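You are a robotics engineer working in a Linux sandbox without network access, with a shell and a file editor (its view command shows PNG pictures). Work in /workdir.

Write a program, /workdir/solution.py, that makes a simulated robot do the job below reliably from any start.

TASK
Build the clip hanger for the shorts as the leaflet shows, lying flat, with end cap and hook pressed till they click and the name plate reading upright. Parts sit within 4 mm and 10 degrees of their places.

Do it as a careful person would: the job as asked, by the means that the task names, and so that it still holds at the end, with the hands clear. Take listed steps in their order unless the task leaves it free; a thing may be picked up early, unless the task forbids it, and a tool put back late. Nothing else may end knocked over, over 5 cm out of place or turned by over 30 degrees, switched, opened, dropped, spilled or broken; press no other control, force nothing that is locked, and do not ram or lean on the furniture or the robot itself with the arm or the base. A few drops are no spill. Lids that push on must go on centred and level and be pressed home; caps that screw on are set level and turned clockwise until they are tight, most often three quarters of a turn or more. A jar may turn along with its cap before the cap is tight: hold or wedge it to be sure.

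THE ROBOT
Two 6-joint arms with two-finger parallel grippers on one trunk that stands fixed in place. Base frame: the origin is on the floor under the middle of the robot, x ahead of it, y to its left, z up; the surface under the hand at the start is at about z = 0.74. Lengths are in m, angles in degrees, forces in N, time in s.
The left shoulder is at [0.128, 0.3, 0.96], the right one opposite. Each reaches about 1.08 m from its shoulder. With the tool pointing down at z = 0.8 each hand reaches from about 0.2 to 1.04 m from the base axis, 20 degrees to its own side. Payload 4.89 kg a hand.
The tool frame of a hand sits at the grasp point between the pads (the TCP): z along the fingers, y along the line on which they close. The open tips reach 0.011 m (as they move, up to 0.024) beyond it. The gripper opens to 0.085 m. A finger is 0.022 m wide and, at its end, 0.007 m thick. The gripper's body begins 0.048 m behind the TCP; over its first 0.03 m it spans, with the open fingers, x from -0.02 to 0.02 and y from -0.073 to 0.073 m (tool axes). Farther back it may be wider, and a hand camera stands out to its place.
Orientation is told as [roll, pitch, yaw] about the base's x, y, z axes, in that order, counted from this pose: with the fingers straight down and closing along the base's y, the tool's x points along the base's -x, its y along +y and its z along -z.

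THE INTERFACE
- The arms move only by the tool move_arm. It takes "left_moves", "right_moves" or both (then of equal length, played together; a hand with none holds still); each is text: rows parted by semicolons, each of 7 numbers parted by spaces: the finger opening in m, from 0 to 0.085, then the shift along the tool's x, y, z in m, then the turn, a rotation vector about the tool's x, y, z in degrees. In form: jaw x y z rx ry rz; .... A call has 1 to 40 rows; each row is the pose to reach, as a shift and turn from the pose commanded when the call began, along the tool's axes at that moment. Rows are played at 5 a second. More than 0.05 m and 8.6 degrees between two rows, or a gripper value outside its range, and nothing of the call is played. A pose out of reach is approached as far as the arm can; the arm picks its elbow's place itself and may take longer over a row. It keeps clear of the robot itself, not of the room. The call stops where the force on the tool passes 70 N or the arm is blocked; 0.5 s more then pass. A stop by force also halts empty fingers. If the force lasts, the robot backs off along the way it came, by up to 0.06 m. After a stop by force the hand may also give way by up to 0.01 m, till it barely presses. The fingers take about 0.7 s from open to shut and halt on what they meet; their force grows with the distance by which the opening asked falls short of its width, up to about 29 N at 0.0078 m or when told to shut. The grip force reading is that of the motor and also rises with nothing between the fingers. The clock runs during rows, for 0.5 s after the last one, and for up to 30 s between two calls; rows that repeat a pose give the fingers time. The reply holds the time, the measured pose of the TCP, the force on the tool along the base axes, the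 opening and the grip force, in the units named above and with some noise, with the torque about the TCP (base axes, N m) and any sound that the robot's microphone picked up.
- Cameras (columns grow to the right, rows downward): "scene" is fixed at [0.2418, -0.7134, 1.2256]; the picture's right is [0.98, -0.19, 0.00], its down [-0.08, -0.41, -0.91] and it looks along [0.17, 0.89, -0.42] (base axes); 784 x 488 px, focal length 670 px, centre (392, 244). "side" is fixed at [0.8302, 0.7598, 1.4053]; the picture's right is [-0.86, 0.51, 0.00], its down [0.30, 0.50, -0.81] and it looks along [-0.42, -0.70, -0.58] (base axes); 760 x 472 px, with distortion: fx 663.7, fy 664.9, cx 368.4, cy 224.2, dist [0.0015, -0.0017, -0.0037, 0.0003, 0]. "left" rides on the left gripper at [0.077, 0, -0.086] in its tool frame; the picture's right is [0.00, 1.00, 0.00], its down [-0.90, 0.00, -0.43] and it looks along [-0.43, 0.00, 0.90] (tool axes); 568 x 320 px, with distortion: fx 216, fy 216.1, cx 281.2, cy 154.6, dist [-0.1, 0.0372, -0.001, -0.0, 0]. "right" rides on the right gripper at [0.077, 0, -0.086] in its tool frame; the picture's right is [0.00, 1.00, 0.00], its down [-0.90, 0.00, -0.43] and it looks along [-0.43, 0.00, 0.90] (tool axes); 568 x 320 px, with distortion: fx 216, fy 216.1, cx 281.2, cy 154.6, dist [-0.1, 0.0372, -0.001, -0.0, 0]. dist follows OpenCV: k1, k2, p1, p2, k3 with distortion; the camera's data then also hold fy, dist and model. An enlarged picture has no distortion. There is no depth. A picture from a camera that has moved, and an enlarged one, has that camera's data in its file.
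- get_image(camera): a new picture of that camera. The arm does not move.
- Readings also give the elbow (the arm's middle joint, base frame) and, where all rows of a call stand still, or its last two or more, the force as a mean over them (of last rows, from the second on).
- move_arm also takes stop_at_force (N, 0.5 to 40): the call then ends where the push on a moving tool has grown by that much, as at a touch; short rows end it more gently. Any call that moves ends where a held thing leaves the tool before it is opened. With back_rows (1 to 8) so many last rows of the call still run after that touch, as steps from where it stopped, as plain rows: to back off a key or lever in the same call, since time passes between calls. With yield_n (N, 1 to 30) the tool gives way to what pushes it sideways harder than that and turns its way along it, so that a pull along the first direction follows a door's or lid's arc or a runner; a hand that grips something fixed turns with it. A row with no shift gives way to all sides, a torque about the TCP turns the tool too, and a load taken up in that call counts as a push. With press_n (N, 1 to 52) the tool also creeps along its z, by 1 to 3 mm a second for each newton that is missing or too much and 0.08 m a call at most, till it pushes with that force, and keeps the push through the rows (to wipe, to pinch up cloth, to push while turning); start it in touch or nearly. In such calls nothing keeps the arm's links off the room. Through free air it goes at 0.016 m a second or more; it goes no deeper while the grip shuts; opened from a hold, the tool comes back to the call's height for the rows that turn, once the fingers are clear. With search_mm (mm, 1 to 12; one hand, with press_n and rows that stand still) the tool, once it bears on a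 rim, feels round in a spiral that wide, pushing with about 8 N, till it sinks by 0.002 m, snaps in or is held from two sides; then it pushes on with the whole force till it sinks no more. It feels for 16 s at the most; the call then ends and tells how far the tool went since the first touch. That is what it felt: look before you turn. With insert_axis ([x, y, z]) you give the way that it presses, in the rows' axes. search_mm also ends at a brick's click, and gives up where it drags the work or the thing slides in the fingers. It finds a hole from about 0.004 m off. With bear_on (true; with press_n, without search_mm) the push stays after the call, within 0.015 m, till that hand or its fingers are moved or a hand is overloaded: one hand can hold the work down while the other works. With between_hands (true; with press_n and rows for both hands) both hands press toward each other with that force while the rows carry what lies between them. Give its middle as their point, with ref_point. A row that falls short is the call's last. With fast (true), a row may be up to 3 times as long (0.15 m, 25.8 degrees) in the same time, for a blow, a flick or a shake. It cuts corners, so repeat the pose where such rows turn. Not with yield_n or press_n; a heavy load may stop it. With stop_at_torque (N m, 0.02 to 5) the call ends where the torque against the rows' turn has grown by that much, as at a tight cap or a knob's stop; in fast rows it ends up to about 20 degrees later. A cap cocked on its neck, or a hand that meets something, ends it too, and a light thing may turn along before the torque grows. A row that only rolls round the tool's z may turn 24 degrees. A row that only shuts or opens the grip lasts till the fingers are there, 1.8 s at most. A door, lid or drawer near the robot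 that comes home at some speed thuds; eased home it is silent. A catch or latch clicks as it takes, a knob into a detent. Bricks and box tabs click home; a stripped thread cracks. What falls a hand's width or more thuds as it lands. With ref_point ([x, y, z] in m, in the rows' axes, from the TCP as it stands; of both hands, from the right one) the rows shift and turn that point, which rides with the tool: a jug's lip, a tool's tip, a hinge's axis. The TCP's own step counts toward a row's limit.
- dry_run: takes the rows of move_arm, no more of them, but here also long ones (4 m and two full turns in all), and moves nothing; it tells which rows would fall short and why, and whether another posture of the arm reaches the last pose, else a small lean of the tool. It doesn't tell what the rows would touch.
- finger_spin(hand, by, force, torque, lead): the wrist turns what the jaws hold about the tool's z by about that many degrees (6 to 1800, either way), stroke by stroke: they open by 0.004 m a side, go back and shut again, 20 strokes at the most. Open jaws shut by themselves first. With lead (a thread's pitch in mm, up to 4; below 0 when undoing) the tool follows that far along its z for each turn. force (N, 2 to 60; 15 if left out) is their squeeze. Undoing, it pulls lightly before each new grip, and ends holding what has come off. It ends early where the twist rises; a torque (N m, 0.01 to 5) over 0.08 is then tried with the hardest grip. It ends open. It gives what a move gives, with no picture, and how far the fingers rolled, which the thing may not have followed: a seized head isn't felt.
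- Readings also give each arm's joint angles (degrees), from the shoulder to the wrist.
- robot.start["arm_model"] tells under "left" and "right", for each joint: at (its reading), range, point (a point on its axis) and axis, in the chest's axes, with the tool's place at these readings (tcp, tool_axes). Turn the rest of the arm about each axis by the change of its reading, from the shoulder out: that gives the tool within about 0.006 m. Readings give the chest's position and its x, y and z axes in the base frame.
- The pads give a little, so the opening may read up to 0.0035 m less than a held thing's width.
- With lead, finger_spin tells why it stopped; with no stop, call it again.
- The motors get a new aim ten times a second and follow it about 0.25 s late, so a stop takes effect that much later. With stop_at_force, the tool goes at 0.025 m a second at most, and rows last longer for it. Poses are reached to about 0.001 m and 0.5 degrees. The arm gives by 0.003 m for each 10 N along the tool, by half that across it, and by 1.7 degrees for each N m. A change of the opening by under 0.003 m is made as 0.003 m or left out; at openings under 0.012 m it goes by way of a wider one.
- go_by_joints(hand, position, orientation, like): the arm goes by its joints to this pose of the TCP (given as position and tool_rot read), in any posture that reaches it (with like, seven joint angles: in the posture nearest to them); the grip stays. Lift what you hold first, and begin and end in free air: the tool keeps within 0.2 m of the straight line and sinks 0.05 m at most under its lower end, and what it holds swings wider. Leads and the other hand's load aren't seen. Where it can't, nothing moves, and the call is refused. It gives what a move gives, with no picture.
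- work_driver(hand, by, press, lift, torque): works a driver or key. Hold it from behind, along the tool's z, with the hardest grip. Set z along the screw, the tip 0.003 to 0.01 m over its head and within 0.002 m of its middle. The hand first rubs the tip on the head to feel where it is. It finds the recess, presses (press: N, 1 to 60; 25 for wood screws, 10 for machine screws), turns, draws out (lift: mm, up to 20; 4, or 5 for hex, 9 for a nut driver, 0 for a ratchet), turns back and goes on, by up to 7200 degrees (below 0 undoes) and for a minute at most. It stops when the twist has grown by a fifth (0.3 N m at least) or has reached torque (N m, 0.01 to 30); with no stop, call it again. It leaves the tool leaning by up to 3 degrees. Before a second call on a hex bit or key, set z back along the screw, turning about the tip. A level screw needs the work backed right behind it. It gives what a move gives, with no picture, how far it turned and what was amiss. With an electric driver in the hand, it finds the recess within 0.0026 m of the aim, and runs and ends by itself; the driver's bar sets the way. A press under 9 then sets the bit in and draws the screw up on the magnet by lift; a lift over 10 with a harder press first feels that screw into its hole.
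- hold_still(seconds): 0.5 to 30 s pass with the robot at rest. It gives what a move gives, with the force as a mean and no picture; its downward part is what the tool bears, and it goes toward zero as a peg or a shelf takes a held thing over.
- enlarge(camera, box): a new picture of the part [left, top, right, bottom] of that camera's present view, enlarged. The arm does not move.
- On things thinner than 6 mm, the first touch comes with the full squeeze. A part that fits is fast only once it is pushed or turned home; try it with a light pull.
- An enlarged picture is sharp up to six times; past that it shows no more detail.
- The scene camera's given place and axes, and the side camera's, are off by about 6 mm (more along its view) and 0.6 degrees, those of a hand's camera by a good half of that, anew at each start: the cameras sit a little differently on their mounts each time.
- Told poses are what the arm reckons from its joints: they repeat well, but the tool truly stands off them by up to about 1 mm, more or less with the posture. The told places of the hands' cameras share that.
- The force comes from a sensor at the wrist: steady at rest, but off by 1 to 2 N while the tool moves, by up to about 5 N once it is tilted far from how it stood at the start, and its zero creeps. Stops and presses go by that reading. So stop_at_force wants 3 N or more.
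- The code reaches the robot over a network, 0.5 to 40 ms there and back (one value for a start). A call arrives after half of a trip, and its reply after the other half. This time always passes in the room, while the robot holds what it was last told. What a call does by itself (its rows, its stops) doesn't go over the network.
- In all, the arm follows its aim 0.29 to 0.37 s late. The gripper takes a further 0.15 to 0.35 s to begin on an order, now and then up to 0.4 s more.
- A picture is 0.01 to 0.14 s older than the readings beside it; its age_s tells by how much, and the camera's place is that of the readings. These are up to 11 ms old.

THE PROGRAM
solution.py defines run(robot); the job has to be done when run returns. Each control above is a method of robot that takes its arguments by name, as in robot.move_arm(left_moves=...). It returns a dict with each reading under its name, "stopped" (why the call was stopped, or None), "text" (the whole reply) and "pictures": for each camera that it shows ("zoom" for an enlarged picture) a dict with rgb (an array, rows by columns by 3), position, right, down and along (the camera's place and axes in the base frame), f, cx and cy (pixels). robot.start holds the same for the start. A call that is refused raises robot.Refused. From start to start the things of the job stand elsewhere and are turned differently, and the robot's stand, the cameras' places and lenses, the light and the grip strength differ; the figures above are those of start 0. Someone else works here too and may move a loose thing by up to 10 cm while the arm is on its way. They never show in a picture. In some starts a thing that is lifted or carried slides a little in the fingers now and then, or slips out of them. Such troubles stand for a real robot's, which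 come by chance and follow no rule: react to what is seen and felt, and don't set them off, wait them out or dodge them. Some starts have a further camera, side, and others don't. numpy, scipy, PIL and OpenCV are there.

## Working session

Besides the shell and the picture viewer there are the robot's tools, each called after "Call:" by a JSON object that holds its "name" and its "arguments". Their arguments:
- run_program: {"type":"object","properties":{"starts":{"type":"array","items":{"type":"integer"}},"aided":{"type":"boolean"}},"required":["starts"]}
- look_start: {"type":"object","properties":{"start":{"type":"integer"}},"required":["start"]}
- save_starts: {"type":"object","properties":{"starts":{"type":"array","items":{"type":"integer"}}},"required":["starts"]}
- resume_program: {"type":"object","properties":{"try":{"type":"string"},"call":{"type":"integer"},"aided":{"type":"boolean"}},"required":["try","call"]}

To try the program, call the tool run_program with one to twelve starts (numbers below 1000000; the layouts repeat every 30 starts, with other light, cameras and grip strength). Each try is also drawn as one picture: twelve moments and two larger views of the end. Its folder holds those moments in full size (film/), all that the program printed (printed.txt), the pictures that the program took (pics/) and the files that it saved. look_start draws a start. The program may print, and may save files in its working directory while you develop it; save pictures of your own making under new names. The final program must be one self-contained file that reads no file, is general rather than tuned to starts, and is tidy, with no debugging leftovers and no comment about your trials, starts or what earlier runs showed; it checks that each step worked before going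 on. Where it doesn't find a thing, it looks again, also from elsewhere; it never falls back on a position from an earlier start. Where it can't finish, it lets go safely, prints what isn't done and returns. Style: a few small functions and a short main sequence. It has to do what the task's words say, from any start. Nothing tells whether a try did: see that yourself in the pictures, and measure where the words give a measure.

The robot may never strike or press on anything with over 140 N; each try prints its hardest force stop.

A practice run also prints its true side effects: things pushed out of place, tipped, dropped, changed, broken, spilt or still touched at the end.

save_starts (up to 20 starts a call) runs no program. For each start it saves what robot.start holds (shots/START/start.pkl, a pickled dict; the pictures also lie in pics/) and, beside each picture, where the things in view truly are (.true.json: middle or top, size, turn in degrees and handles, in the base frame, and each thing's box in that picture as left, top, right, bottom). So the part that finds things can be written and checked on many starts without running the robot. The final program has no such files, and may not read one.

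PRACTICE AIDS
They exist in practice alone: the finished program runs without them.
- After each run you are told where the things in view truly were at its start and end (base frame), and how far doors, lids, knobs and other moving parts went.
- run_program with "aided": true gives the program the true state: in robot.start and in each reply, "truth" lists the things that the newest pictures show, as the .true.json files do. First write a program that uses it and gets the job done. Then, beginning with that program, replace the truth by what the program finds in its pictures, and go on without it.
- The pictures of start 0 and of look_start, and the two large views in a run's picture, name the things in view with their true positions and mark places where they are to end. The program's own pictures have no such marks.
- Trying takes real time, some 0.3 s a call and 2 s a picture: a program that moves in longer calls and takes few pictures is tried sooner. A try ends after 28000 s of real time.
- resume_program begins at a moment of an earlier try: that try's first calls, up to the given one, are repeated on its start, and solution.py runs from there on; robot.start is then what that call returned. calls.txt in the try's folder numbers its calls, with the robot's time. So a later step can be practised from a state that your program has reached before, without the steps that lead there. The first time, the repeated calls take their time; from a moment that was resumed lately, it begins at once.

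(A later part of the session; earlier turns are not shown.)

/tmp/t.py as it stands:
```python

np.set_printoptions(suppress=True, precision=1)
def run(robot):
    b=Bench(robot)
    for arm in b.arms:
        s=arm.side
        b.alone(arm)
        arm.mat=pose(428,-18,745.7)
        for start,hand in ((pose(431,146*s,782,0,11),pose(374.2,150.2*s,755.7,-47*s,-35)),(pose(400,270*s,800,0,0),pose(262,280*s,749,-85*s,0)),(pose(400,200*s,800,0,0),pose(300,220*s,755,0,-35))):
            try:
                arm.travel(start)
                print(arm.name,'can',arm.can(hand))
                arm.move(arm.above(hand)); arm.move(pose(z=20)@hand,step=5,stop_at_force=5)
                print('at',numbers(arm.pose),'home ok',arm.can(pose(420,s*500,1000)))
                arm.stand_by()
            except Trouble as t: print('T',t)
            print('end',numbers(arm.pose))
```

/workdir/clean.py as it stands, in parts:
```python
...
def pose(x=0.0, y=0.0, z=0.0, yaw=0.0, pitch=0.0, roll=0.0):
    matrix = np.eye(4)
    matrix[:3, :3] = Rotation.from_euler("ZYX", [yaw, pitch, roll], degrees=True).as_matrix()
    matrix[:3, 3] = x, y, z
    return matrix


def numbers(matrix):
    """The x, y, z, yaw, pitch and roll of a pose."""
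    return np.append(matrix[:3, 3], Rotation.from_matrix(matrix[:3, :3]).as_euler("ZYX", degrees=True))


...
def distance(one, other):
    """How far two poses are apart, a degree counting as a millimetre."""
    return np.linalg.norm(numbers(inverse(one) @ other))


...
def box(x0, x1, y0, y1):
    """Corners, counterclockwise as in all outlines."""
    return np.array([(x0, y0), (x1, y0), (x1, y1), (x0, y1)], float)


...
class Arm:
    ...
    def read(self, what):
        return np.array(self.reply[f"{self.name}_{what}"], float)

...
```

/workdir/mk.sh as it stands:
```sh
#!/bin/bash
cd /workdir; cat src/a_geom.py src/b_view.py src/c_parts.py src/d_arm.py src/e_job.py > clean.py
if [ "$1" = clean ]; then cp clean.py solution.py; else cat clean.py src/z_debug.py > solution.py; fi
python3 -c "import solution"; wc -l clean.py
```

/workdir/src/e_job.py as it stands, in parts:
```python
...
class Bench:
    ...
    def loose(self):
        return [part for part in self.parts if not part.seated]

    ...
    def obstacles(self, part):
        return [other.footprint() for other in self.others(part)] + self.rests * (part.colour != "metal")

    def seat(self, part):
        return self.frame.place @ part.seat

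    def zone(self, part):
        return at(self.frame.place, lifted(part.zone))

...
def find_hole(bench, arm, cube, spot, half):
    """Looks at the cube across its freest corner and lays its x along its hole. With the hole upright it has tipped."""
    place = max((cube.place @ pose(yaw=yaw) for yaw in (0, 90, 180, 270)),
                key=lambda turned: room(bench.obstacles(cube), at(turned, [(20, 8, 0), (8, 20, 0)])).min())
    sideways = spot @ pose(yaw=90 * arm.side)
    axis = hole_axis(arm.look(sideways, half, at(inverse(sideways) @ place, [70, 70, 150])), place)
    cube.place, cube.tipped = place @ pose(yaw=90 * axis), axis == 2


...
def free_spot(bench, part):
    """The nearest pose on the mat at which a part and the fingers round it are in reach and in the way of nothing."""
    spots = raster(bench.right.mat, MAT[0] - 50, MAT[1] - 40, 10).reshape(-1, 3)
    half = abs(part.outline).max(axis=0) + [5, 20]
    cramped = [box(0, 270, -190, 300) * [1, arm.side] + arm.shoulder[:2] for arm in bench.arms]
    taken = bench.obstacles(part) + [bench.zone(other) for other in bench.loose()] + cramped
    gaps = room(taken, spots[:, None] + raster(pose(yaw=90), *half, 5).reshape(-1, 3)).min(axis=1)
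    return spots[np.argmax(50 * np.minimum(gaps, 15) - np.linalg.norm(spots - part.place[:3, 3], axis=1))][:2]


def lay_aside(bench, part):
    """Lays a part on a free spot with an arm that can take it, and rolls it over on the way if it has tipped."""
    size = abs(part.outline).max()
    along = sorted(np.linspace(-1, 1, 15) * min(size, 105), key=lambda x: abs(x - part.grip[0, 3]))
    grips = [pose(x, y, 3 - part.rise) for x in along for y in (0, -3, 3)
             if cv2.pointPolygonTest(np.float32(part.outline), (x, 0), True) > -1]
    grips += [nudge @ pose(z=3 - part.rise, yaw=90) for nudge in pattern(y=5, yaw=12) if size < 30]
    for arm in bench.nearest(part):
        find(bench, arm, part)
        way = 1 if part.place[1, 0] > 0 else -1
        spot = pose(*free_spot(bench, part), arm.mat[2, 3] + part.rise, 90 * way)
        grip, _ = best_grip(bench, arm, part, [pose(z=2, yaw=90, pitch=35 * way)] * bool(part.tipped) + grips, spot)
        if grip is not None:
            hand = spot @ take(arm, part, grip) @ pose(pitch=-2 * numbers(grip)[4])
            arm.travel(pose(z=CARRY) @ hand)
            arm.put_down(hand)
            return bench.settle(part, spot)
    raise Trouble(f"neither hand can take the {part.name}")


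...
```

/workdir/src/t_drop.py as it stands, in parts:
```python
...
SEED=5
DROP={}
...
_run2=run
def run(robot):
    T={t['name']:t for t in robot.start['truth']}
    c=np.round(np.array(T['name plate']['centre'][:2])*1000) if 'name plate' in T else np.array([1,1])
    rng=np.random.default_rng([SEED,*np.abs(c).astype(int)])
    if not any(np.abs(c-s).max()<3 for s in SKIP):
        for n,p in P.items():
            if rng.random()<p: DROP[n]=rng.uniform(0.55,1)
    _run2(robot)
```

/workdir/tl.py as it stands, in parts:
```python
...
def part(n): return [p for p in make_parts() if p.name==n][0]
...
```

View /tmp/a.png

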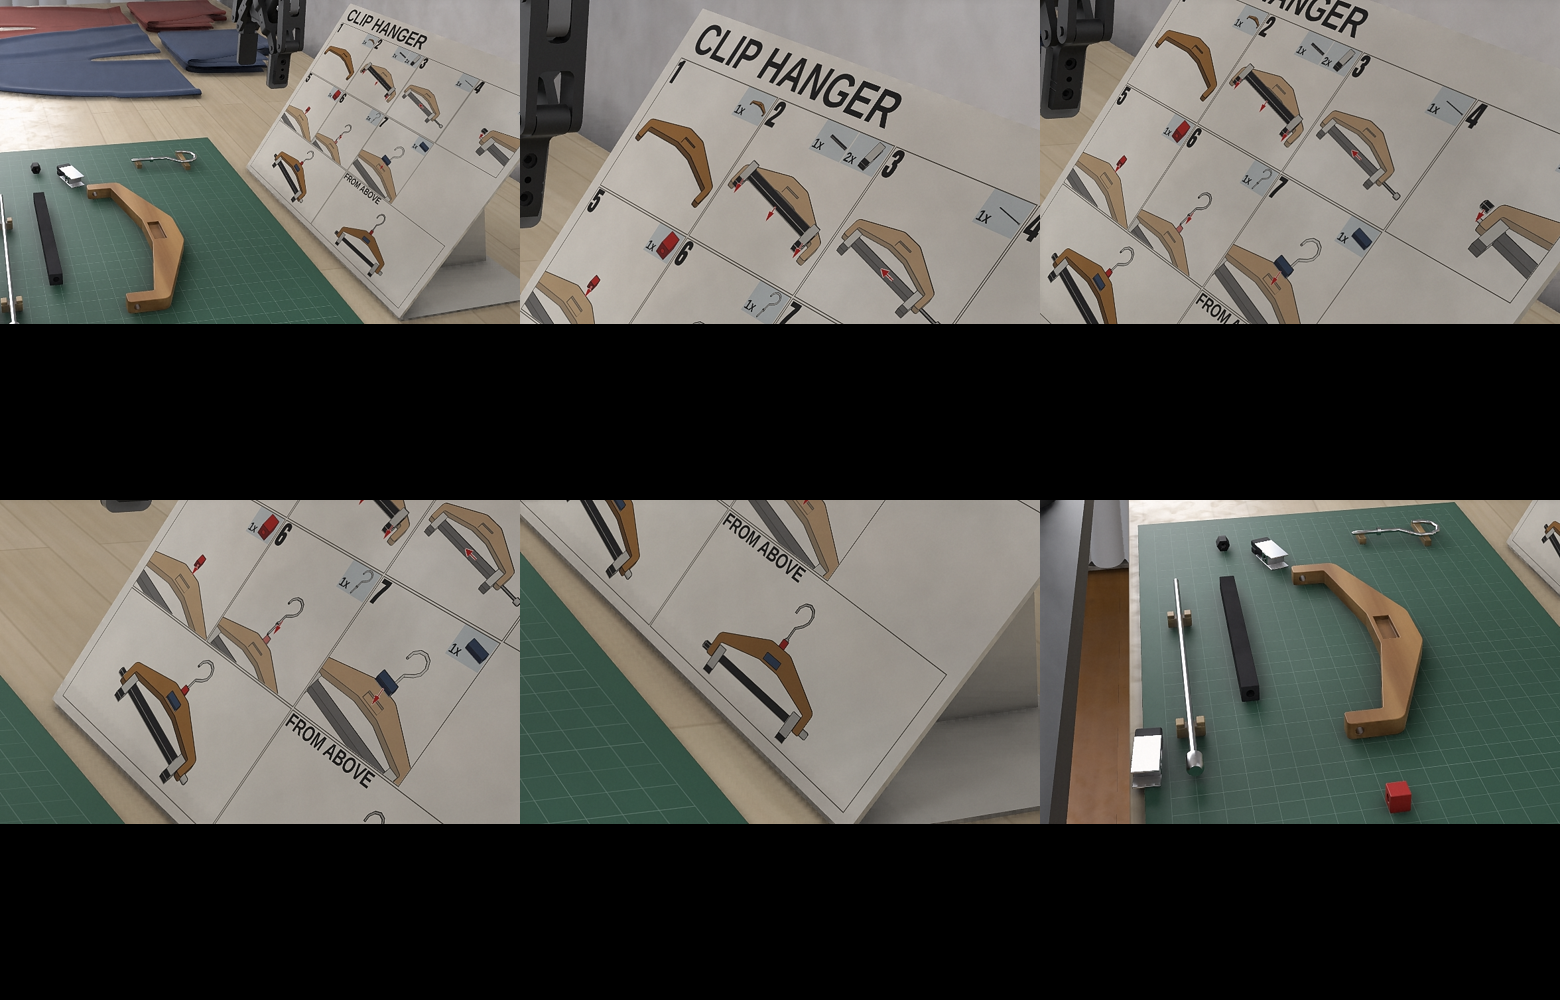

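View /tmp/b.png

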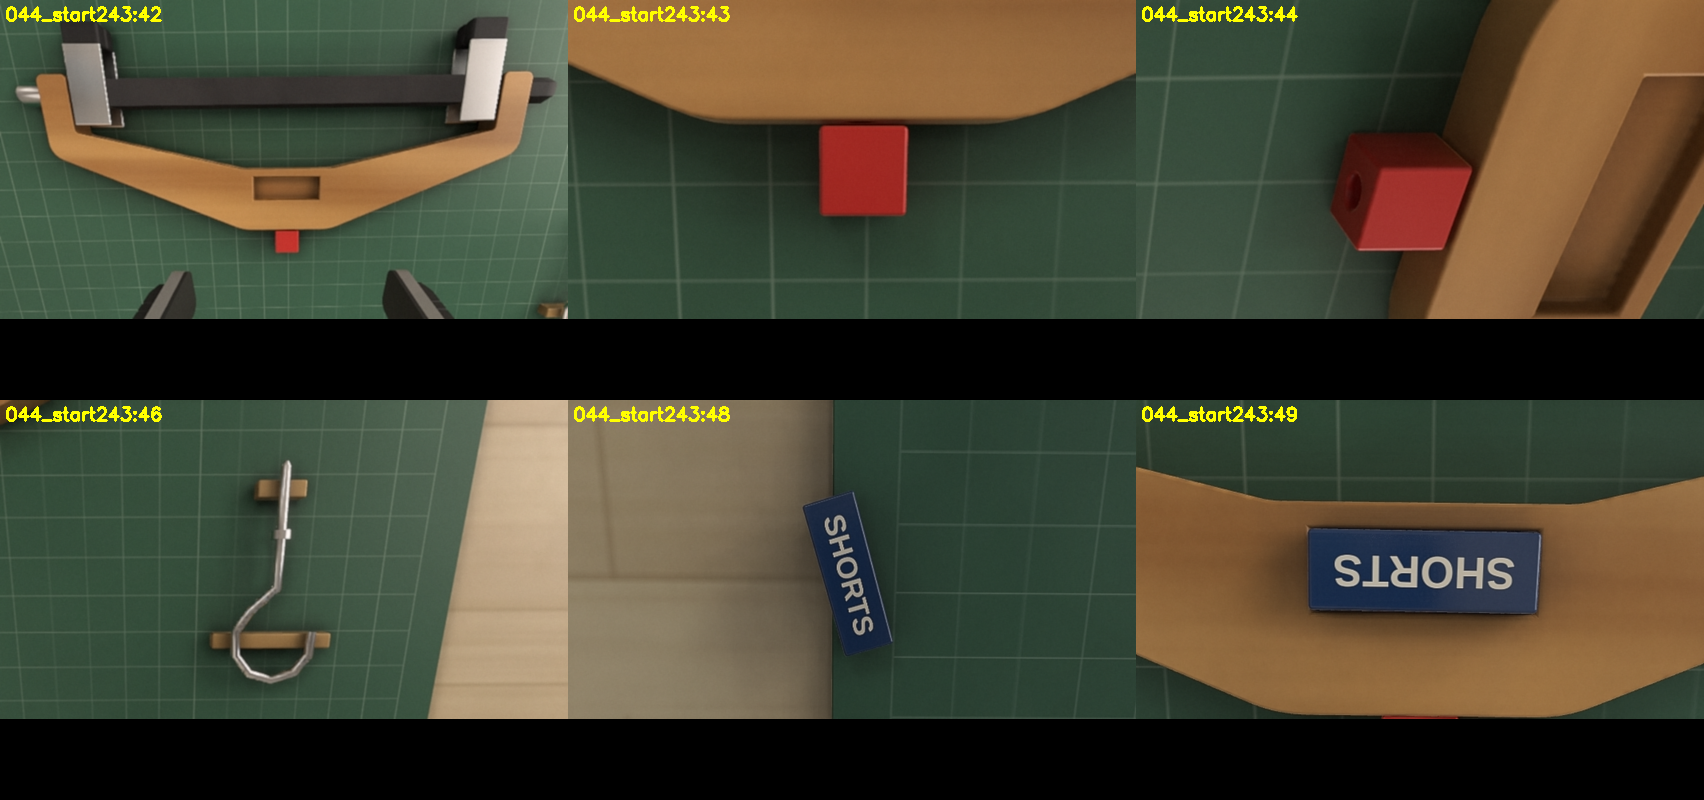

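```bash
cd /workdir; mkdir -p old/v44; cp src/*.py old/v44/; python3 - <<'E'
def sub(p,a,b):
    s=open(p).read(); assert s.count(a)==1,(p,a); open(p,'w').write(s.replace(a,b))
sub('src/e_job.py','''    cube.place, cube.tipped = place @ pose(yaw=90 * axis), axis == 2
''','''    cube.place = min((place @ pose(yaw=90 * axis + flip) for flip in (0, 180)),
                     key=lambda turned: distance(turned, bench.seat(cube)))
    cube.tipped = axis == 2
''')
E
./mk.sh; sed -e "s/^P=.*/P={'cube':0.6,'hook':0.2,'end cap':0.3}/" -e "s/^SEED=5/SEED=11/" src/t_drop.py > /tmp/t.py; cat clean.py src/z_debug.py /tmp/t.py > solution.py; python3 -c "import solution"
```

```text
996 clean.py
```

Call:
{"name": "run_program", "arguments": {"starts": [270,271,274,276,277,280,281,283,284,285,286,288], "aided": true}}

```text
start 270: the program ran to its end; ended at 575 s after 331 calls; force stops 0; side effects: none; picture: runs/045_start270/film.png
truly, at the start (base frame, m): waistband clip middle [0.373, 0.288, 0.754], turned -163.0 degrees; waistband clip middle [0.226, -0.075, 0.754], turned 176.0 degrees; non-slip sleeve middle [0.317, 0.11, 0.754], turned 178.0 degrees; hanger rod middle [0.262, 0.06, 0.759], turned -180.0 degrees; size cube middle [0.41, -0.16, 0.754], turned -90.0 degrees; name plate middle [0.577, -0.215, 0.752], turned 149.0 degrees; rod end cap middle [0.322, 0.33, 0.753], turned 90.0 degrees; swivel hook middle [0.534, 0.32, 0.756], turned -90.0 degrees; clip hanger leaflet middle [0.771, 0.079, 0.873], turned -87.0 degrees; wooden hanger frame middle [0.44, 0.08, 0.754], turned -90.0 degrees; green project board middle [0.432, 0.08, 0.75], turned -90.0 degrees
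truly, at the end (base frame, m): waistband clip middle [0.389, 0.201, 0.754], turned -90.0 degrees; waistband clip middle [0.387, -0.044, 0.754], turned -90.0 degrees; non-slip sleeve middle [0.398, 0.078, 0.754], turned -8.0 degrees; hanger rod middle [0.399, 0.076, 0.753], turned 180.0 degrees; size cube middle [0.497, 0.078, 0.754], turned -90.0 degrees; name plate middle [0.461, 0.079, 0.763], turned -90.0 degrees; rod end cap middle [0.4, 0.242, 0.753], turned 0.0 degrees; swivel hook middle [0.53, 0.078, 0.754], turned -90.0 degrees
Looking again: the left clip is not where it was
drop cube
Looking again: the right hand lost its load
The hanger is built.
real 987 moves 233 pics 67

start 271: the program ran to its end; ended at 493 s after 294 calls; force stops 0; side effects: none; picture: runs/045_start271/film.png
truly, at the start (base frame, m): waistband clip middle [0.433, 0.311, 0.754], turned -167.0 degrees; waistband clip middle [0.389, -0.377, 0.752], turned -42.0 degrees; non-slip sleeve middle [0.367, 0.01, 0.754], turned 176.0 degrees; hanger rod middle [0.312, -0.039, 0.759], turned -180.0 degrees; size cube middle [0.46, -0.26, 0.754], turned -90.0 degrees; name plate middle [0.539, -0.333, 0.752], turned 133.0 degrees; rod end cap middle [0.372, 0.23, 0.753], turned 90.0 degrees; swivel hook middle [0.584, 0.22, 0.756], turned -90.0 degrees; clip hanger leaflet middle [0.815, 0.003, 0.873], turned -89.0 degrees; wooden hanger frame middle [0.49, -0.02, 0.754], turned -90.0 degrees; green project board middle [0.482, -0.02, 0.75], turned -90.0 degrees
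truly, at the end (base frame, m): waistband clip middle [0.438, 0.101, 0.754], turned -90.0 degrees; waistband clip middle [0.439, -0.144, 0.754], turned -90.0 degrees; non-slip sleeve middle [0.448, -0.022, 0.754], turned -8.0 degrees; hanger rod middle [0.449, -0.025, 0.753], turned -180.0 degrees; size cube middle [0.548, -0.022, 0.754], turned 90.0 degrees; name plate middle [0.511, -0.022, 0.763], turned -90.0 degrees; rod end cap middle [0.449, 0.141, 0.753], turned 0.0 degrees; swivel hook middle [0.58, -0.022, 0.754], turned -90.0 degrees
Looking again: the name plate is not where it was
The hanger is built.
real 915 moves 214 pics 56

start 274: the program ran to its end; ended at 533 s after 310 calls; force stops 0; side effects: none; picture: runs/045_start274/film.png
truly, at the start (base frame, m): waistband clip middle [0.643, 0.261, 0.754], turned 151.0 degrees; waistband clip middle [0.733, -0.199, 0.754], turned -50.0 degrees; non-slip sleeve middle [0.467, -0.04, 0.754], turned 171.0 degrees; hanger rod middle [0.412, -0.09, 0.759], turned -180.0 degrees; size cube middle [0.56, -0.31, 0.754], turned -90.0 degrees; name plate middle [0.693, -0.342, 0.752], turned -120.0 degrees; rod end cap middle [0.472, 0.18, 0.753], turned 90.0 degrees; swivel hook middle [0.684, 0.17, 0.756], turned -90.0 degrees; wooden hanger frame middle [0.59, -0.07, 0.754], turned -90.0 degrees; green project board middle [0.582, -0.07, 0.75], turned -90.0 degrees
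truly, at the end (base frame, m): waistband clip middle [0.538, 0.051, 0.754], turned -90.0 degrees; waistband clip middle [0.538, -0.194, 0.754], turned -90.0 degrees; non-slip sleeve middle [0.548, -0.072, 0.754], turned -8.0 degrees; hanger rod middle [0.549, -0.074, 0.753], turned -180.0 degrees; size cube middle [0.648, -0.072, 0.754], turned 90.0 degrees; name plate middle [0.61, -0.071, 0.763], turned -90.0 degrees; rod end cap middle [0.549, 0.092, 0.753], turned 0.0 degrees; swivel hook middle [0.68, -0.072, 0.754], turned -90.0 degrees
Looking again: the sleeve is not where it was
Looking again: the left clip is off its place
The hanger is built.
real 966 moves 219 pics 63

start 276: the program ran to its end; ended at 499 s after 292 calls; force stops 0; side effects: none; picture: runs/045_start276/film.png
truly, at the start (base frame, m): waistband clip middle [0.558, 0.253, 0.754], turned 164.0 degrees; waistband clip middle [0.595, -0.259, 0.754], turned -26.0 degrees; non-slip sleeve middle [0.367, -0.04, 0.754], turned 172.0 degrees; hanger rod middle [0.312, -0.09, 0.759], turned -180.0 degrees; size cube middle [0.46, -0.31, 0.754], turned -90.0 degrees; name plate middle [0.665, -0.249, 0.752], turned 79.0 degrees; rod end cap middle [0.372, 0.18, 0.753], turned 90.0 degrees; swivel hook middle [0.584, 0.17, 0.756], turned -90.0 degrees; clip hanger leaflet middle [0.823, -0.101, 0.873], turned -94.0 degrees; wooden hanger frame middle [0.49, -0.07, 0.754], turned -90.0 degrees; green project board middle [0.482, -0.07, 0.75], turned -90.0 degrees
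truly, at the end (base frame, m): waistband clip middle [0.438, 0.051, 0.754], turned -90.0 degrees; waistband clip middle [0.438, -0.194, 0.754], turned -90.0 degrees; non-slip sleeve middle [0.448, -0.072, 0.754], turned -8.0 degrees; hanger rod middle [0.448, -0.073, 0.753], turned -180.0 degrees; size cube middle [0.547, -0.071, 0.754], turned 90.0 degrees; name plate middle [0.51, -0.07, 0.763], turned -90.0 degrees; rod end cap middle [0.449, 0.093, 0.753], turned 0.0 degrees; swivel hook middle [0.58, -0.071, 0.754], turned -90.0 degrees; blue denim shorts middle [0.517, 0.82, 0.745], its own corners (two of the hem, then the upper outer ends) [[0.755, 1.136, 0.753], [0.754, 0.504, 0.748], [0.276, 0.622, 0.747], [0.276, 1.015, 0.757]], the middle of its top edge [0.275, 0.82, 0.744], 100% lying open
drop cube
Looking again: the right hand lost its load
The hanger is built.
real 878 moves 209 pics 57

start 277: the program ran to its end; ended at 534 s after 386 calls; force stops 0; side effects: none; picture: runs/045_start277/film.png
truly, at the start (base frame, m): waistband clip middle [0.54, 0.152, 0.754], turned 136.0 degrees; waistband clip middle [0.269, -0.271, 0.754], turned -5.0 degrees; non-slip sleeve middle [0.317, 0.06, 0.754], turned -177.0 degrees; hanger rod middle [0.262, 0.01, 0.759], turned -180.0 degrees; size cube middle [0.41, -0.21, 0.754], turned -90.0 degrees; name plate middle [0.352, -0.168, 0.752], turned 95.0 degrees; rod end cap middle [0.322, 0.28, 0.753], turned 90.0 degrees; swivel hook middle [0.534, 0.27, 0.756], turned -90.0 degrees; wooden hanger frame middle [0.44, 0.03, 0.754], turned -90.0 degrees; clip hanger leaflet middle [0.767, 0.038, 0.873], turned -90.0 degrees; green project board middle [0.432, 0.03, 0.75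], turned -90.0 degrees
truly, at the end (base frame, m): waistband clip middle [0.388, 0.15, 0.754], turned -90.0 degrees; waistband clip middle [0.387, -0.095, 0.754], turned -90.0 degrees; non-slip sleeve middle [0.398, 0.027, 0.754], turned -8.0 degrees; hanger rod middle [0.398, 0.025, 0.753], turned -180.0 degrees; size cube middle [0.497, 0.028, 0.754], turned 90.0 degrees; name plate middle [0.46, 0.028, 0.763], turned -90.0 degrees; rod end cap middle [0.399, 0.191, 0.753], turned 180.0 degrees; swivel hook middle [0.53, 0.027, 0.754], turned -90.0 degrees
drop hook
Looking again: the left hand lost its load
The hanger is built.
real 966 moves 221 pics 61

start 280: the program ran to its end; ended at 623 s after 378 calls; force stops 0; side effects: none; picture: runs/045_start280/film.png
truly, at the start (base frame, m): waistband clip middle [0.374, 0.336, 0.752], turned -35.0 degrees; waistband clip middle [0.469, -0.204, 0.754], turned -94.0 degrees; non-slip sleeve middle [0.367, 0.01, 0.754], turned 177.0 degrees; hanger rod middle [0.312, -0.04, 0.759], turned -180.0 degrees; size cube middle [0.46, -0.26, 0.754], turned -90.0 degrees; name plate middle [0.552, -0.232, 0.752], turned -123.0 degrees; rod end cap middle [0.372, 0.23, 0.753], turned 90.0 degrees; swivel hook middle [0.584, 0.22, 0.756], turned -90.0 degrees; clip hanger leaflet middle [0.823, -0.036, 0.873], turned -89.0 degrees; wooden hanger frame middle [0.49, -0.02, 0.754], turned -90.0 degrees; green project board middle [0.482, -0.02, 0.75], turned -90.0 degrees
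truly, at the end (base frame, m): waistband clip middle [0.439, 0.101, 0.754], turned -90.0 degrees; waistband clip middle [0.437, -0.143, 0.754], turned -90.0 degrees; non-slip sleeve middle [0.448, -0.021, 0.754], turned -7.0 degrees; hanger rod middle [0.448, -0.024, 0.753], turned 180.0 degrees; size cube middle [0.547, -0.022, 0.754], turned -90.0 degrees; name plate middle [0.51, -0.021, 0.763], turned -90.0 degrees; rod end cap middle [0.45, 0.142, 0.753], turned 180.0 degrees; swivel hook middle [0.58, -0.022, 0.754], turned -90.0 degrees
Looking again: the left clip is not where it was
Looking again: the left clip is off its place
drop end cap
Looking again: the left hand lost its load
drop cube
Looking again: the right hand lost its load
The hanger is built.
real 1097 moves 260 pics 78

start 281: the program ran to its end; ended at 659 s after 390 calls; force stops 0; side effects: none; picture: runs/045_start281/film.png
truly, at the start (base frame, m): waistband clip middle [0.382, 0.187, 0.754], turned 4.0 degrees; waistband clip middle [0.55, -0.209, 0.754], turned 134.0 degrees; non-slip sleeve middle [0.317, 0.01, 0.754], turned 179.0 degrees; hanger rod middle [0.262, -0.04, 0.759], turned -180.0 degrees; size cube middle [0.41, -0.26, 0.754], turned -90.0 degrees; name plate middle [0.36, -0.274, 0.752], turned 155.0 degrees; rod end cap middle [0.322, 0.23, 0.753], turned 90.0 degrees; swivel hook middle [0.534, 0.22, 0.756], turned -90.0 degrees; clip hanger leaflet middle [0.762, 0.039, 0.873], turned -92.0 degrees; wooden hanger frame middle [0.44, -0.02, 0.754], turned -90.0 degrees; green project board middle [0.432, -0.02, 0.75], turned -90.0 degrees
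truly, at the end (base frame, m): waistband clip middle [0.387, 0.1, 0.754], turned -90.0 degrees; waistband clip middle [0.387, -0.144, 0.754], turned -90.0 degrees; non-slip sleeve middle [0.397, -0.022, 0.754], turned -6.0 degrees; hanger rod middle [0.398, -0.025, 0.753], turned -180.0 degrees; size cube middle [0.497, -0.022, 0.754], turned 90.0 degrees; name plate middle [0.459, -0.022, 0.763], turned -90.0 degrees; rod end cap middle [0.398, 0.141, 0.753], turned 0.0 degrees; swivel hook middle [0.529, -0.022, 0.754], turned -90.0 degrees
Looking again: the right hand missed its grip
Looking again: the right hand lost its load
drop end cap
Looking again: the left hand lost its load
drop hook
Looking again: the left hand lost its load
The hanger is built.
real 1173 moves 269 pics 78

start 283: the program ran to its end; ended at 622 s after 373 calls; force stops 0; side effects: none; picture: runs/045_start283/film.png
truly, at the start (base frame, m): waistband clip middle [0.436, 0.291, 0.754], turned 58.0 degrees; waistband clip middle [0.644, -0.189, 0.754], turned -21.0 degrees; non-slip sleeve middle [0.367, 0.01, 0.754], turned 175.0 degrees; hanger rod middle [0.312, -0.039, 0.759], turned -180.0 degrees; size cube middle [0.46, -0.26, 0.754], turned -90.0 degrees; name plate middle [0.465, -0.301, 0.752], turned 47.0 degrees; rod end cap middle [0.372, 0.23, 0.753], turned 90.0 degrees; swivel hook middle [0.584, 0.22, 0.756], turned -90.0 degrees; wooden hanger frame middle [0.49, -0.02, 0.754], turned -90.0 degrees; green project board middle [0.482, -0.02, 0.75], turned -90.0 degrees; clip hanger leaflet middle [0.818, -0.033, 0.873], turned -85.0 degrees
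truly, at the end (base frame, m): waistband clip middle [0.439, 0.101, 0.754], turned -91.0 degrees; waistband clip middle [0.437, -0.144, 0.754], turned -90.0 degrees; non-slip sleeve middle [0.448, -0.021, 0.754], turned -8.0 degrees; hanger rod middle [0.448, -0.023, 0.753], turned 180.0 degrees; size cube middle [0.547, -0.021, 0.754], turned -124.0 degrees; name plate middle [0.51, -0.021, 0.763], turned -91.0 degrees; rod end cap middle [0.45, 0.143, 0.753], turned 0.0 degrees; swivel hook middle [0.58, -0.021, 0.754], turned -90.0 degrees
Looking again: the right hand lost its load
Looking again: the right hand lost its load
drop hook
Looking again: the left hand lost its load
Looking again: the right hand missed its grip
The hanger is built.
real 1110 moves 259 pics 76

start 284: the program ran to its end; ended at 449 s after 267 calls; force stops 0; side effects: none; picture: runs/045_start284/film.png
truly, at the start (base frame, m): waistband clip middle [0.365, 0.301, 0.754], turned 176.0 degrees; waistband clip middle [0.488, -0.326, 0.754], turned 74.0 degrees; non-slip sleeve middle [0.417, 0.01, 0.754], turned 179.0 degrees; hanger rod middle [0.362, -0.04, 0.759], turned -180.0 degrees; size cube middle [0.51, -0.26, 0.754], turned -90.0 degrees; name plate middle [0.68, -0.282, 0.752], turned 99.0 degrees; rod end cap middle [0.422, 0.23, 0.753], turned 90.0 degrees; swivel hook middle [0.634, 0.22, 0.756], turned -90.0 degrees; wooden hanger frame middle [0.54, -0.02, 0.754], turned -90.0 degrees; green project board middle [0.532, -0.02, 0.75], turned -90.0 degrees; clip hanger leaflet middle [0.863, 0.01, 0.873], turned -92.0 degrees
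truly, at the end (base frame, m): waistband clip middle [0.487, 0.1, 0.754], turned -90.0 degrees; waistband clip middle [0.488, -0.145, 0.754], turned -90.0 degrees; non-slip sleeve middle [0.498, -0.023, 0.754], turned -8.0 degrees; hanger rod middle [0.498, -0.026, 0.753], turned -180.0 degrees; size cube middle [0.597, -0.023, 0.754], turned -90.0 degrees; name plate middle [0.56, -0.024, 0.763], turned -90.0 degrees; rod end cap middle [0.498, 0.14, 0.753], turned 0.0 degrees; swivel hook middle [0.63, -0.023, 0.754], turned -90.0 degrees
The hanger is built.
real 836 moves 195 pics 50

start 285: the program ran to its end; ended at 925 s after 500 calls; force stops 0; side effects: none; picture: runs/045_start285/film.png
truly, at the start (base frame, m): waistband clip middle [0.777, 0.271, 0.754], turned 175.0 degrees; waistband clip middle [0.666, -0.352, 0.754], turned -76.0 degrees; non-slip sleeve middle [0.567, -0.04, 0.754], turned 180.0 degrees; hanger rod middle [0.512, -0.09, 0.759], turned -180.0 degrees; size cube middle [0.66, -0.31, 0.754], turned -90.0 degrees; name plate middle [0.593, -0.352, 0.752], turned 132.0 degrees; rod end cap middle [0.572, 0.18, 0.753], turned 90.0 degrees; swivel hook middle [0.784, 0.17, 0.756], turned -90.0 degrees; wooden hanger frame middle [0.69, -0.07, 0.754], turned -90.0 degrees; green project board middle [0.682, -0.07, 0.75], turned -90.0 degrees
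truly, at the end (base frame, m): waistband clip middle [0.641, 0.05, 0.754], turned -90.0 degrees; waistband clip middle [0.64, -0.194, 0.754], turned -91.0 degrees; non-slip sleeve middle [0.651, -0.072, 0.754], turned -165.0 degrees; hanger rod middle [0.65, -0.075, 0.753], turned -180.0 degrees; size cube middle [0.801, -0.055, 0.754], turned 164.0 degrees; name plate middle [0.593, -0.352, 0.752], turned 132.0 degrees; rod end cap middle [0.65, 0.091, 0.753], turned 25.0 degrees; swivel hook middle [0.785, 0.17, 0.756], turned -90.0 degrees
Looking again: the left clip is off its place
drop cube
Looking again: the right hand lost its load
Looking again: the right hand did not get where it should: out of reach
Looking again: the right hand did not get where it should: out of reach
Looking again: the right hand did not get where it should: out of reach
Looking again: the right hand did not get where it should: out of reach
Looking again: the right hand did not get where it should: out of reach
Looking again: the right hand did not get where it should: out of reach
Looking again: the right hand did not get where it should: out of reach
Looking again: the right hand did not get where it should: out of reach
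Not fitted: cube, hook, name plate
real 1507 moves 326 pics 119

start 286: the program ran to its end; ended at 671 s after 384 calls; force stops 0; side effects: none; picture: runs/045_start286/film.png
truly, at the start (base frame, m): waistband clip middle [0.584, 0.242, 0.754], turned 39.0 degrees; waistband clip middle [0.355, -0.344, 0.754], turned 60.0 degrees; non-slip sleeve middle [0.317, -0.04, 0.754], turned 177.0 degrees; hanger rod middle [0.262, -0.09, 0.759], turned -180.0 degrees; size cube middle [0.41, -0.31, 0.754], turned -90.0 degrees; name plate middle [0.551, -0.25, 0.752], turned 53.0 degrees; rod end cap middle [0.322, 0.18, 0.753], turned 90.0 degrees; swivel hook middle [0.534, 0.17, 0.756], turned -90.0 degrees; clip hanger leaflet middle [0.759, -0.049, 0.873], turned -92.0 degrees; wooden hanger frame middle [0.44, -0.07, 0.754], turned -90.0 degrees; green project board middle [0.432, -0.07, 0.75], turned -90.0 degrees
truly, at the end (base frame, m): waistband clip middle [0.388, 0.05, 0.754], turned -90.0 degrees; waistband clip middle [0.387, -0.194, 0.754], turned -90.0 degrees; non-slip sleeve middle [0.397, -0.072, 0.754], turned -2.0 degrees; hanger rod middle [0.398, -0.074, 0.753], turned 180.0 degrees; size cube middle [0.497, -0.072, 0.754], turned -153.0 degrees; name plate middle [0.46, -0.072, 0.763], turned -90.0 degrees; rod end cap middle [0.399, 0.092, 0.753], turned 0.0 degrees; swivel hook middle [0.53, -0.073, 0.754], turned -90.0 degrees; blue denim shorts middle [0.467, 0.82, 0.745], its own corners (two of the hem, then the upper outer ends) [[0.705, 1.136, 0.753], [0.704, 0.504, 0.748], [0.226, 0.622, 0.747], [0.226, 1.015, 0.757]], the middle of its top edge [0.225, 0.82, 0.744], 100% lying open
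Looking again: the left clip is not where it was
drop end cap
Looking again: the left hand lost its load
drop cube
Looking again: the right hand lost its load
drop hook
Looking again: the left hand lost its load
The hanger is built.
real 1174 moves 261 pics 82

start 288: the program ran to its end; ended at 557 s after 320 calls; force stops 0; side effects: none; picture: runs/045_start288/film.png
truly, at the start (base frame, m): waistband clip middle [0.634, 0.322, 0.754], turned -82.0 degrees; waistband clip middle [0.528, -0.298, 0.754], turned 139.0 degrees; non-slip sleeve middle [0.367, 0.06, 0.754], turned -179.0 degrees; hanger rod middle [0.312, 0.01, 0.759], turned -180.0 degrees; size cube middle [0.46, -0.21, 0.754], turned -90.0 degrees; name plate middle [0.432, -0.296, 0.752], turned -174.0 degrees; rod end cap middle [0.372, 0.28, 0.753], turned 90.0 degrees; swivel hook middle [0.584, 0.27, 0.756], turned -90.0 degrees; wooden hanger frame middle [0.49, 0.03, 0.754], turned -90.0 degrees; green project board middle [0.482, 0.03, 0.75], turned -90.0 degrees; clip hanger leaflet middle [0.818, -0.011, 0.873], turned -85.0 degrees
truly, at the end (base frame, m): waistband clip middle [0.438, 0.151, 0.754], turned -90.0 degrees; waistband clip middle [0.438, -0.094, 0.754], turned -90.0 degrees; non-slip sleeve middle [0.448, 0.028, 0.754], turned -15.0 degrees; hanger rod middle [0.449, 0.026, 0.753], turned -180.0 degrees; size cube middle [0.547, 0.029, 0.754], turned 90.0 degrees; name plate middle [0.509, 0.029, 0.763], turned -90.0 degrees; rod end cap middle [0.448, 0.192, 0.753], turned 180.0 degrees; swivel hook middle [0.579, 0.028, 0.754], turned -90.0 degrees
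Looking again: the right hand lost its load
The hanger is built.
real 972 moves 231 pics 60
```

```bash
cd /workdir; grep -v "   survey" runs/045_start285/debug.txt | cut -c1-230 | sed -n '/set_in cube/,$p' | head -48; echo; grep -v "   survey" runs/045_start271/debug.txt | cut -c1-200 | sed -n '/set_in cube/,/press_hook/p'; grep "find cube" runs/045_start271/debug.txt runs/045_start283/debug.txt | cut -c1-220
```

```text
set_in cube t=374/371
  find frame (right) pic 44 sc 0.91 ag 1.00 [690.9 -71.6 753.9  -0.   -0.    0. ] 0.96 | true [691. -72. 754.] yaw -90.0 tilt 90 z [746. 762.] | seat err 
  find cube (right) pic 45 sc 0.94 ag 1.00 [ 726.2 -306.3  753.9   90.2   -0.     0. ] 1.00 | true [ 726. -306.  754.] yaw 0.0 tilt 90 z [746. 762.] | seat err 
      t393 right [ 726.2 -310.8  748.9  -89.8    0.    -0. ] err [-0.47 -0.43 -0.24  0.05  0.2   0.1 ] F [-0.3 -1.6  1. ] T [ 0.24 -0.04  0.01] w 26.0  
      t394 right [ 726.2 -310.8  748.9  -89.8    0.    -0. ] err [-0.47 -0.43 -0.24  0.05  0.2   0.1 ] F [ 0.  -1.4  1.2] T [0.2 0.  0. ] w 16.0  
DROP cube at 0.94 [753.3 -81.4 785.7  -3.8   0.   -0.1]
Looking again: the right hand lost its load
survey  t=406/377
set_in cube t=421/416
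  find frame (right) pic 51 sc 0.90 ag 1.00 [691.1 -71.8 753.9  -0.   -0.   -0. ] 0.96 | true [691. -72. 754.] yaw -90.0 tilt 90 z [746. 762.] | seat err 
  find cube (right) pic 52 sc 0.83 ag 1.00 TIPPED [796.3 -56.  753.9 169.5   0.   -0. ] 1.00 | true [796. -56. 754.] yaw 169.0 tilt 180 z [746. 762.] | seat err 
lay_aside cube t=435/416
  find cube (right) pic 54 sc 0.82 ag 1.00 TIPPED [796.1 -55.9 753.9 169.5   0.   -0. ] 1.00 | true [796. -56. 754.] yaw 169.0 tilt 180 z [746. 762.] | seat err 
      t452 right [796.1 -55.9 755.9  79.5 -35.   -0. ] err [ 0.12 -0.42  0.32  0.23 -0.1   0.16] F [ 0.6 -2.2 -0.3] T [0.26 0.   0.08] w 25.5  
      t453 right [796.1 -55.9 755.9  79.5 -35.   -0. ] err [ 0.12 -0.42  0.32  0.23 -0.1   0.16] F [ 0.9 -2.4 -0.1] T [0.25 0.04 0.1 ] w 16.0  
   AUDIT t457 right [796.    3.9 796.3   0.   35.    0. ] err [  0.2 -16.6  -4.1  20.7 -16.4 -12.3] F [-0.2  0.2  1.4] T [ 0.   -0.09  0.  ] {} travel/reach | 't: 457.4\nleft_position: [0.4196, 0.4992, 1.0241]\nleft_tool_rot: [-0.
Looking again: the right hand did not get where it should: out of reach
      t463 right [796.3 -55.9 764.   79.6 -35.    0. ] err [ 0.45  0.21 -0.01 -0.25 -0.17 -0.08] F [ 1.1 -1.3  0.3] T [0.1  0.08 0.09] w 16.0  
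      t464 right [796.3 -55.9 755.5  79.6 -35.    0. ] err [ 0.56  0.39  0.32 -0.25 -0.27 -0.08] F [ 0.4 -1.2  1.4] T [0.16 0.03 0.08] w 16.0  
survey  t=471/416
set_in cube t=486/481
  find frame (right) pic 60 sc 0.92 ag 1.00 [691.  -71.7 753.9  -0.   -0.   -0. ] 0.92 | true [691. -72. 754.] yaw -90.0 tilt 90 z [746. 762.] | seat err 
  find cube (right) pic 61 sc 0.83 ag 1.00 TIPPED [796.8 -55.2 753.9 169.2  -0.    0. ] 1.00 | true [796. -55. 754.] yaw 169.0 tilt 180 z [746. 762.] | seat err 
lay_aside cube t=499/481
  find cube (right) pic 63 sc 0.83 ag 1.00 TIPPED [796.8 -55.2 753.9 169.1   0.    0. ] 1.00 | true [796. -55. 754.] yaw 169.0 tilt 180 z [746. 762.] | seat err 
      t515 right [796.8 -55.2 755.9  79.1 -35.   -0. ] err [ 0.27 -0.44  0.18  0.13 -0.    0.09] F [ 0.6 -2.  -0.1] T [0.23 0.   0.09] w 26.5  
      t517 right [796.8 -55.2 755.9  79.1 -35.   -0. ] err [-0.07 -0.36 -0.16  0.13 -0.1   0.09] F [ 0.8 -1.4  1.4] T [ 0.2  -0.01  0.04] w 16.0  
   AUDIT t522 right [796.1   3.9 795.8   0.   35.    0. ] err [ -0.2 -16.2  -3.4  20.4 -16.5 -12. ] F [ 0.1 -0.2  0.3] T [ 0.03 -0.01 -0.01] {} travel/reach | 't: 521.8\nleft_position: [0.4205, 0.5002, 1.0238]\nleft_tool_rot: [-0.
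Looking again: the right hand did not get where it should: out of reach
      t527 right [796.9 -55.2 763.9  79.2 -35.    0. ] err [-0.29 -0.29 -0.16 -0.08 -0.17  0.05] F [ 0.3 -1.8  0.1] T [ 0.2  -0.04  0.01] w 16.0  
      t528 right [796.9 -55.2 755.4  79.2 -35.    0. ] err [ 0.05 -0.41  0.46 -0.08 -0.17  0.05] F [ 1.2 -1.8  1.3] T [0.19 0.11 0.08] w 16.0  
survey  t=536/481
set_in cube t=550/545
  find frame (right) pic 69 sc 0.93 ag 1.00 [691.1 -71.7 753.9   0.   -0.    0. ] 0.97 | true [691. -72. 754.] yaw -90.0 tilt 90 z [746. 762.] | seat err 
  find cube (right) pic 70 sc 0.83 ag 1.00 TIPPED [797.7 -55.4 753.9 168.3   0.   -0. ] 1.00 | true [797. -55. 754.] yaw 168.0 tilt 180 z [746. 762.] | seat err 
lay_aside cube t=564/545
  find cube (right) pic 72 sc 0.82 ag 1.00 TIPPED [797.9 -55.5 753.9 168.4   0.    0. ] 1.00 | true [797. -55. 754.] yaw 168.0 tilt 180 z [746. 762.] | seat err 
      t580 right [797.9 -55.5 755.9  78.4 -35.   -0. ] err [-0.19 -0.28 -0.05  0.03 -0.2   0.12] F [-0.5 -2.   0. ] T [ 0.21 -0.12 -0.01] w 26.0  
      t581 right [797.9 -55.5 755.9  78.4 -35.   -0. ] err [-0.26 -0.25 -0.02 -0.06  0.3   0.16] F [-0.2 -2.   0.1] T [ 0.21 -0.08  0.  ] w 16.0  
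   AUDIT t586 right [795.8   3.9 795.8   0.   35.    0. ] err [  0.7 -15.9  -2.2  20.8 -16.8 -12.5] F [-1.1  0.2  1.6] T [ 0.01 -0.21  0.01] {} travel/reach | 't: 585.7\nleft_position: [0.4212, 0.5007, 1.0243]\nleft_tool_rot: [0.0
Looking again: the right hand did not get where it should: out of reach
      t591 right [797.9 -55.5 763.9  78.3 -34.9   0.1] err [-0.12  0.05 -0.64 -0.04  0.11  0.21] F [ 0.6 -1.4 -0.5] T [0.19 0.01 0.07] w 16.0  
      t592 right [797.9 -55.5 755.4  78.3 -34.9   0.1] err [ 0.03  0.2  -0.01 -0.04  0.11  0.21] F [ 0.6 -1.2  0. ] T [0.12 0.02 0.04] w 16.0  
survey  t=599/545
set_in cube t=614/609
  find frame (right) pic 78 sc 0.92 ag 1.00 [690.9 -71.8 753.9  -0.   -0.    0. ] 0.97 | true [691. -72. 754.] yaw -90.0 tilt 90 z [746. 762.] | seat err 
  find cube (right) pic 79 sc 0.83 ag 1.00 TIPPED [798.5 -54.8 753.9 168.   -0.   -0. ] 1.00 | true [798. -55. 754.] yaw 168.0 tilt 180 z [746. 762.] | seat err 
lay_aside cube t=628/609

set_in cube t=324/322
  find frame (right) pic 37 sc 0.92 ag 1.00 [491.  -21.6 754.9  -0.   -0.    0. ] 0.95 | true [491. -22. 754.] yaw -90.0 tilt 90 z [746. 762.] | seat err 
  find cube (right) pic 38 sc 0.95 ag 1.00 [ 531.  -262.1  754.9   90.2    0.    -0. ] 1.00 | true [ 530. -262.  754.] yaw 0.0 tilt 90 z [746. 762.] | seat err 
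      t344 right [ 531.  -266.6  749.9  -89.8   -0.     0. ] err [ 0.03  0.66  0.02  0.12 -0.2   0.2 ] F [0.1 0.5 1. ] T [-0.07  0.03  0.01] w 26.1  
      t345 right [ 531.  -266.6  749.9  -89.8   -0.     0. ] err [-0.05  0.45  0.02  0.12  0.   -0.3 ] F [0.2 0.3 1.2] T [-0.06  0.04  0.02] w 15.9  
      t353 right [555.  -21.6 756.9  -0.   -0.    0. ] err [-0.24 -0.27 -0.   -0.18  0.1  -0.  ] F [1.  0.  1.2] T [0.   0.15 0.02] w 15.9  
      t355 right [555.  -21.6 749.4  -0.   -0.    0. ] err [ 0.66 -0.57  0.5  -0.18  0.1  -0.  ] F [0.6 0.3 1.1] T [-0.05  0.09  0.01] w 15.9  
  find cube (right) pic 40 sc 0.94 ag 1.00 [552.  -21.7 754.9  90.4   0.   -0. ] 1.00 | true [551. -22. 754.] yaw 90.0 tilt 90 z [746. 762.] | seat err [ 1.5 -0.1  0.5]
press_hook hook t=363/328
runs/045_start271/debug.txt:  find cube (right) pic 26 sc 0.93 ag 1.00 [ 460.6 -259.6  754.9   90.1    0.    -0. ] 1.00 | true [ 460. -260.  754.] yaw -90.0 tilt 90 z [746. 762.] | seat err 
runs/045_start271/debug.txt:  find cube (right) pic 38 sc 0.95 ag 1.00 [ 531.  -262.1  754.9   90.2    0.    -0. ] 1.00 | true [ 530. -262.  754.] yaw 0.0 tilt 90 z [746. 762.] | seat err 
runs/045_start271/debug.txt:  find cube (right) pic 40 sc 0.94 ag 1.00 [552.  -21.7 754.9  90.4   0.   -0. ] 1.00 | true [551. -22. 754.] yaw 90.0 tilt 90 z [746. 762.] | seat err [ 1.5 -0.1  0.5]
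runs/045_start271/debug.txt:  find cube (left) pic 43 sc 0.95 ag 1.00 [552.  -21.5 753.9  90.4  -0.   -0. ] 1.00 | true [551. -22. 754.] yaw 90.0 tilt 90 z [746. 762.] | seat err [1.8 0.1 0.4]
runs/045_start283/debug.txt:  find cube (right) pic 26 sc 0.94 ag 1.00 [ 460.6 -259.3  754.5   90.    -0.     0. ] 1.00 | true [ 460. -260.  754.] yaw -90.0 tilt 90 z [746. 762.] | seat err 
runs/045_start283/debug.txt:  find cube (right) pic 32 sc 0.94 ag 1.00 [ 432.7 -252.9  754.5  174.4   -0.    -0. ] 1.00 | true [ 432. -254.  754.] yaw -96.0 tilt 90 z [746. 762.] | seat err 
runs/045_start283/debug.txt:  find cube (right) pic 49 sc 0.93 ag 1.00 [ 365.2 -232.6  754.5   93.7   -0.     0. ] 1.00 | true [ 365. -233.  754.] yaw -119.0 tilt 90 z [746. 762.] | seat err 
runs/045_start283/debug.txt:  find cube (right) pic 51 sc 0.94 ag 1.00 [549.2 -20.6 754.5  89.6   0.   -0. ] 1.00 | true [549. -21. 754.] yaw -124.0 tilt 90 z [746. 762.] | seat err [-0.4  0.4 -0.2]
runs/045_start283/debug.txt:  find cube (left) pic 54 sc 0.94 ag 1.00 [549.1 -20.7 754.5  89.6  -0.   -0. ] 1.00 | true [549. -21. 754.] yaw -124.0 tilt 90 z [746. 762.] | seat err [-0.2 -0.3 -0.2]
runs/045_start283/debug.txt:  find cube (left) pic 63 sc 0.93 ag 1.00 [549.  -20.5 754.5  89.6   0.   -0. ] 1.00 | true [549. -21. 754.] yaw -124.0 tilt 90 z [746. 762.] | seat err [-0.5 -0.  -0.2]
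```

```bash
cd /workdir; python3 - <<'E'
def sub(p,a,b):
    s=open(p).read(); assert s.count(a)==1,(p,a); open(p,'w').write(s.replace(a,b))
sub('src/e_job.py','''    half = abs(part.outline).max(axis=0) + [5, 20]
    cramped = [box(0, 270, -190, 300) * [1, arm.side] + arm.shoulder[:2] for arm in bench.arms]
    taken = bench.obstacles(part) + [bench.zone(other) for other in bench.loose()] + cramped
''','''    half = np.maximum(abs(part.outline).max(axis=0) + [5, 20], 25)
    too_near = [box(0, 270, -190, 300) * [1, arm.side] + arm.shoulder[:2] for arm in bench.arms]
    too_far = [box(710, 1300, -900, 900)]
    taken = bench.obstacles(part) + [bench.zone(other) for other in bench.loose()] + too_near + too_far
''')
sub('src/e_job.py','''        spot = pose(*free_spot(bench, part), arm.mat[2, 3] + part.rise, 90 * way)
''','''        yaw = 90 * way if part.tipped or size > 10 else 90 * round(numbers(part.place)[3] / 90)
        spot = pose(*free_spot(bench, part), arm.mat[2, 3] + part.rise, yaw)
''')
E
./mk.sh; sed -e "s/^P=.*/P={'cube':0.5,'hook':0.2,'end cap':0.3,'name plate':0.6,'right clip':0.4,'left clip':0.4}/" -e "s/^SEED=5/SEED=11/" src/t_drop.py > /tmp/t.py
python3 - <<'E'
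s=open('/tmp/t.py').read()
s=s.replace("rng=np.random.default_rng([SEED,*np.abs(c).astype(int)])","rng=np.random.default_rng([SEED,int(robot.start['pictures']['scene']['rgb'].sum())])")
s=s.replace("    _run2(robot)","    if T['wooden hanger frame']['centre'][0]>0.58: DROP['cube']=0.94; DROP['name plate']=0.9\n    _run2(robot)")
open('/tmp/t.py','w').write(s)
E
cat clean.py src/z_debug.py /tmp/t.py > solution.py; python3 -c "import solution"; sed -n '/^def free_spot/,/^def make_room/p' clean.py
```

```text
998 clean.py
def free_spot(bench, part):
    """The nearest pose on the mat at which a part and the fingers round it are in reach and in the way of nothing."""
    spots = raster(bench.right.mat, MAT[0] - 50, MAT[1] - 40, 10).reshape(-1, 3)
    half = np.maximum(abs(part.outline).max(axis=0) + [5, 20], 25)
    too_near = [box(0, 270, -190, 300) * [1, arm.side] + arm.shoulder[:2] for arm in bench.arms]
    too_far = [box(710, 1300, -900, 900)]
    taken = bench.obstacles(part) + [bench.zone(other) for other in bench.loose()] + too_near + too_far
    gaps = room(taken, spots[:, None] + raster(pose(yaw=90), *half, 5).reshape(-1, 3)).min(axis=1)
    return spots[np.argmax(50 * np.minimum(gaps, 15) - np.linalg.norm(spots - part.place[:3, 3], axis=1))][:2]


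def lay_aside(bench, part):
    """Lays a part on a free spot with an arm that can take it, and rolls it over on the way if it has tipped."""
    size = abs(part.outline).max()
    along = sorted(np.linspace(-1, 1, 15) * min(size, 105), key=lambda x: abs(x - part.grip[0, 3]))
    grips = [pose(x, y, 3 - part.rise) for x in along for y in (0, -3, 3)
             if cv2.pointPolygonTest(np.float32(part.outline), (x, 0), True) > -1]
    grips += [nudge @ pose(z=3 - part.rise, yaw=90) for nudge in pattern(y=5, yaw=12) if size < 30]
    for arm in bench.nearest(part):
        find(bench, arm, part)
        way = 1 if part.place[1, 0] > 0 else -1
        yaw = 90 * way if part.tipped or size > 10 else 90 * round(numbers(part.place)[3] / 90)
        spot = pose(*free_spot(bench, part), arm.mat[2, 3] + part.rise, yaw)
        grip, _ = best_grip(bench, arm, part, [pose(z=2, yaw=90, pitch=35 * way)] * bool(part.tipped) + grips, spot)
        if grip is not None:
            hand = spot @ take(arm, part, grip) @ pose(pitch=-2 * numbers(grip)[4])
            arm.travel(pose(z=CARRY) @ hand)
            arm.put_down(hand)
            return bench.settle(part, spot)
    raise Trouble(f"neither hand can take the {part.name}")


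def make_room(bench, part):
```

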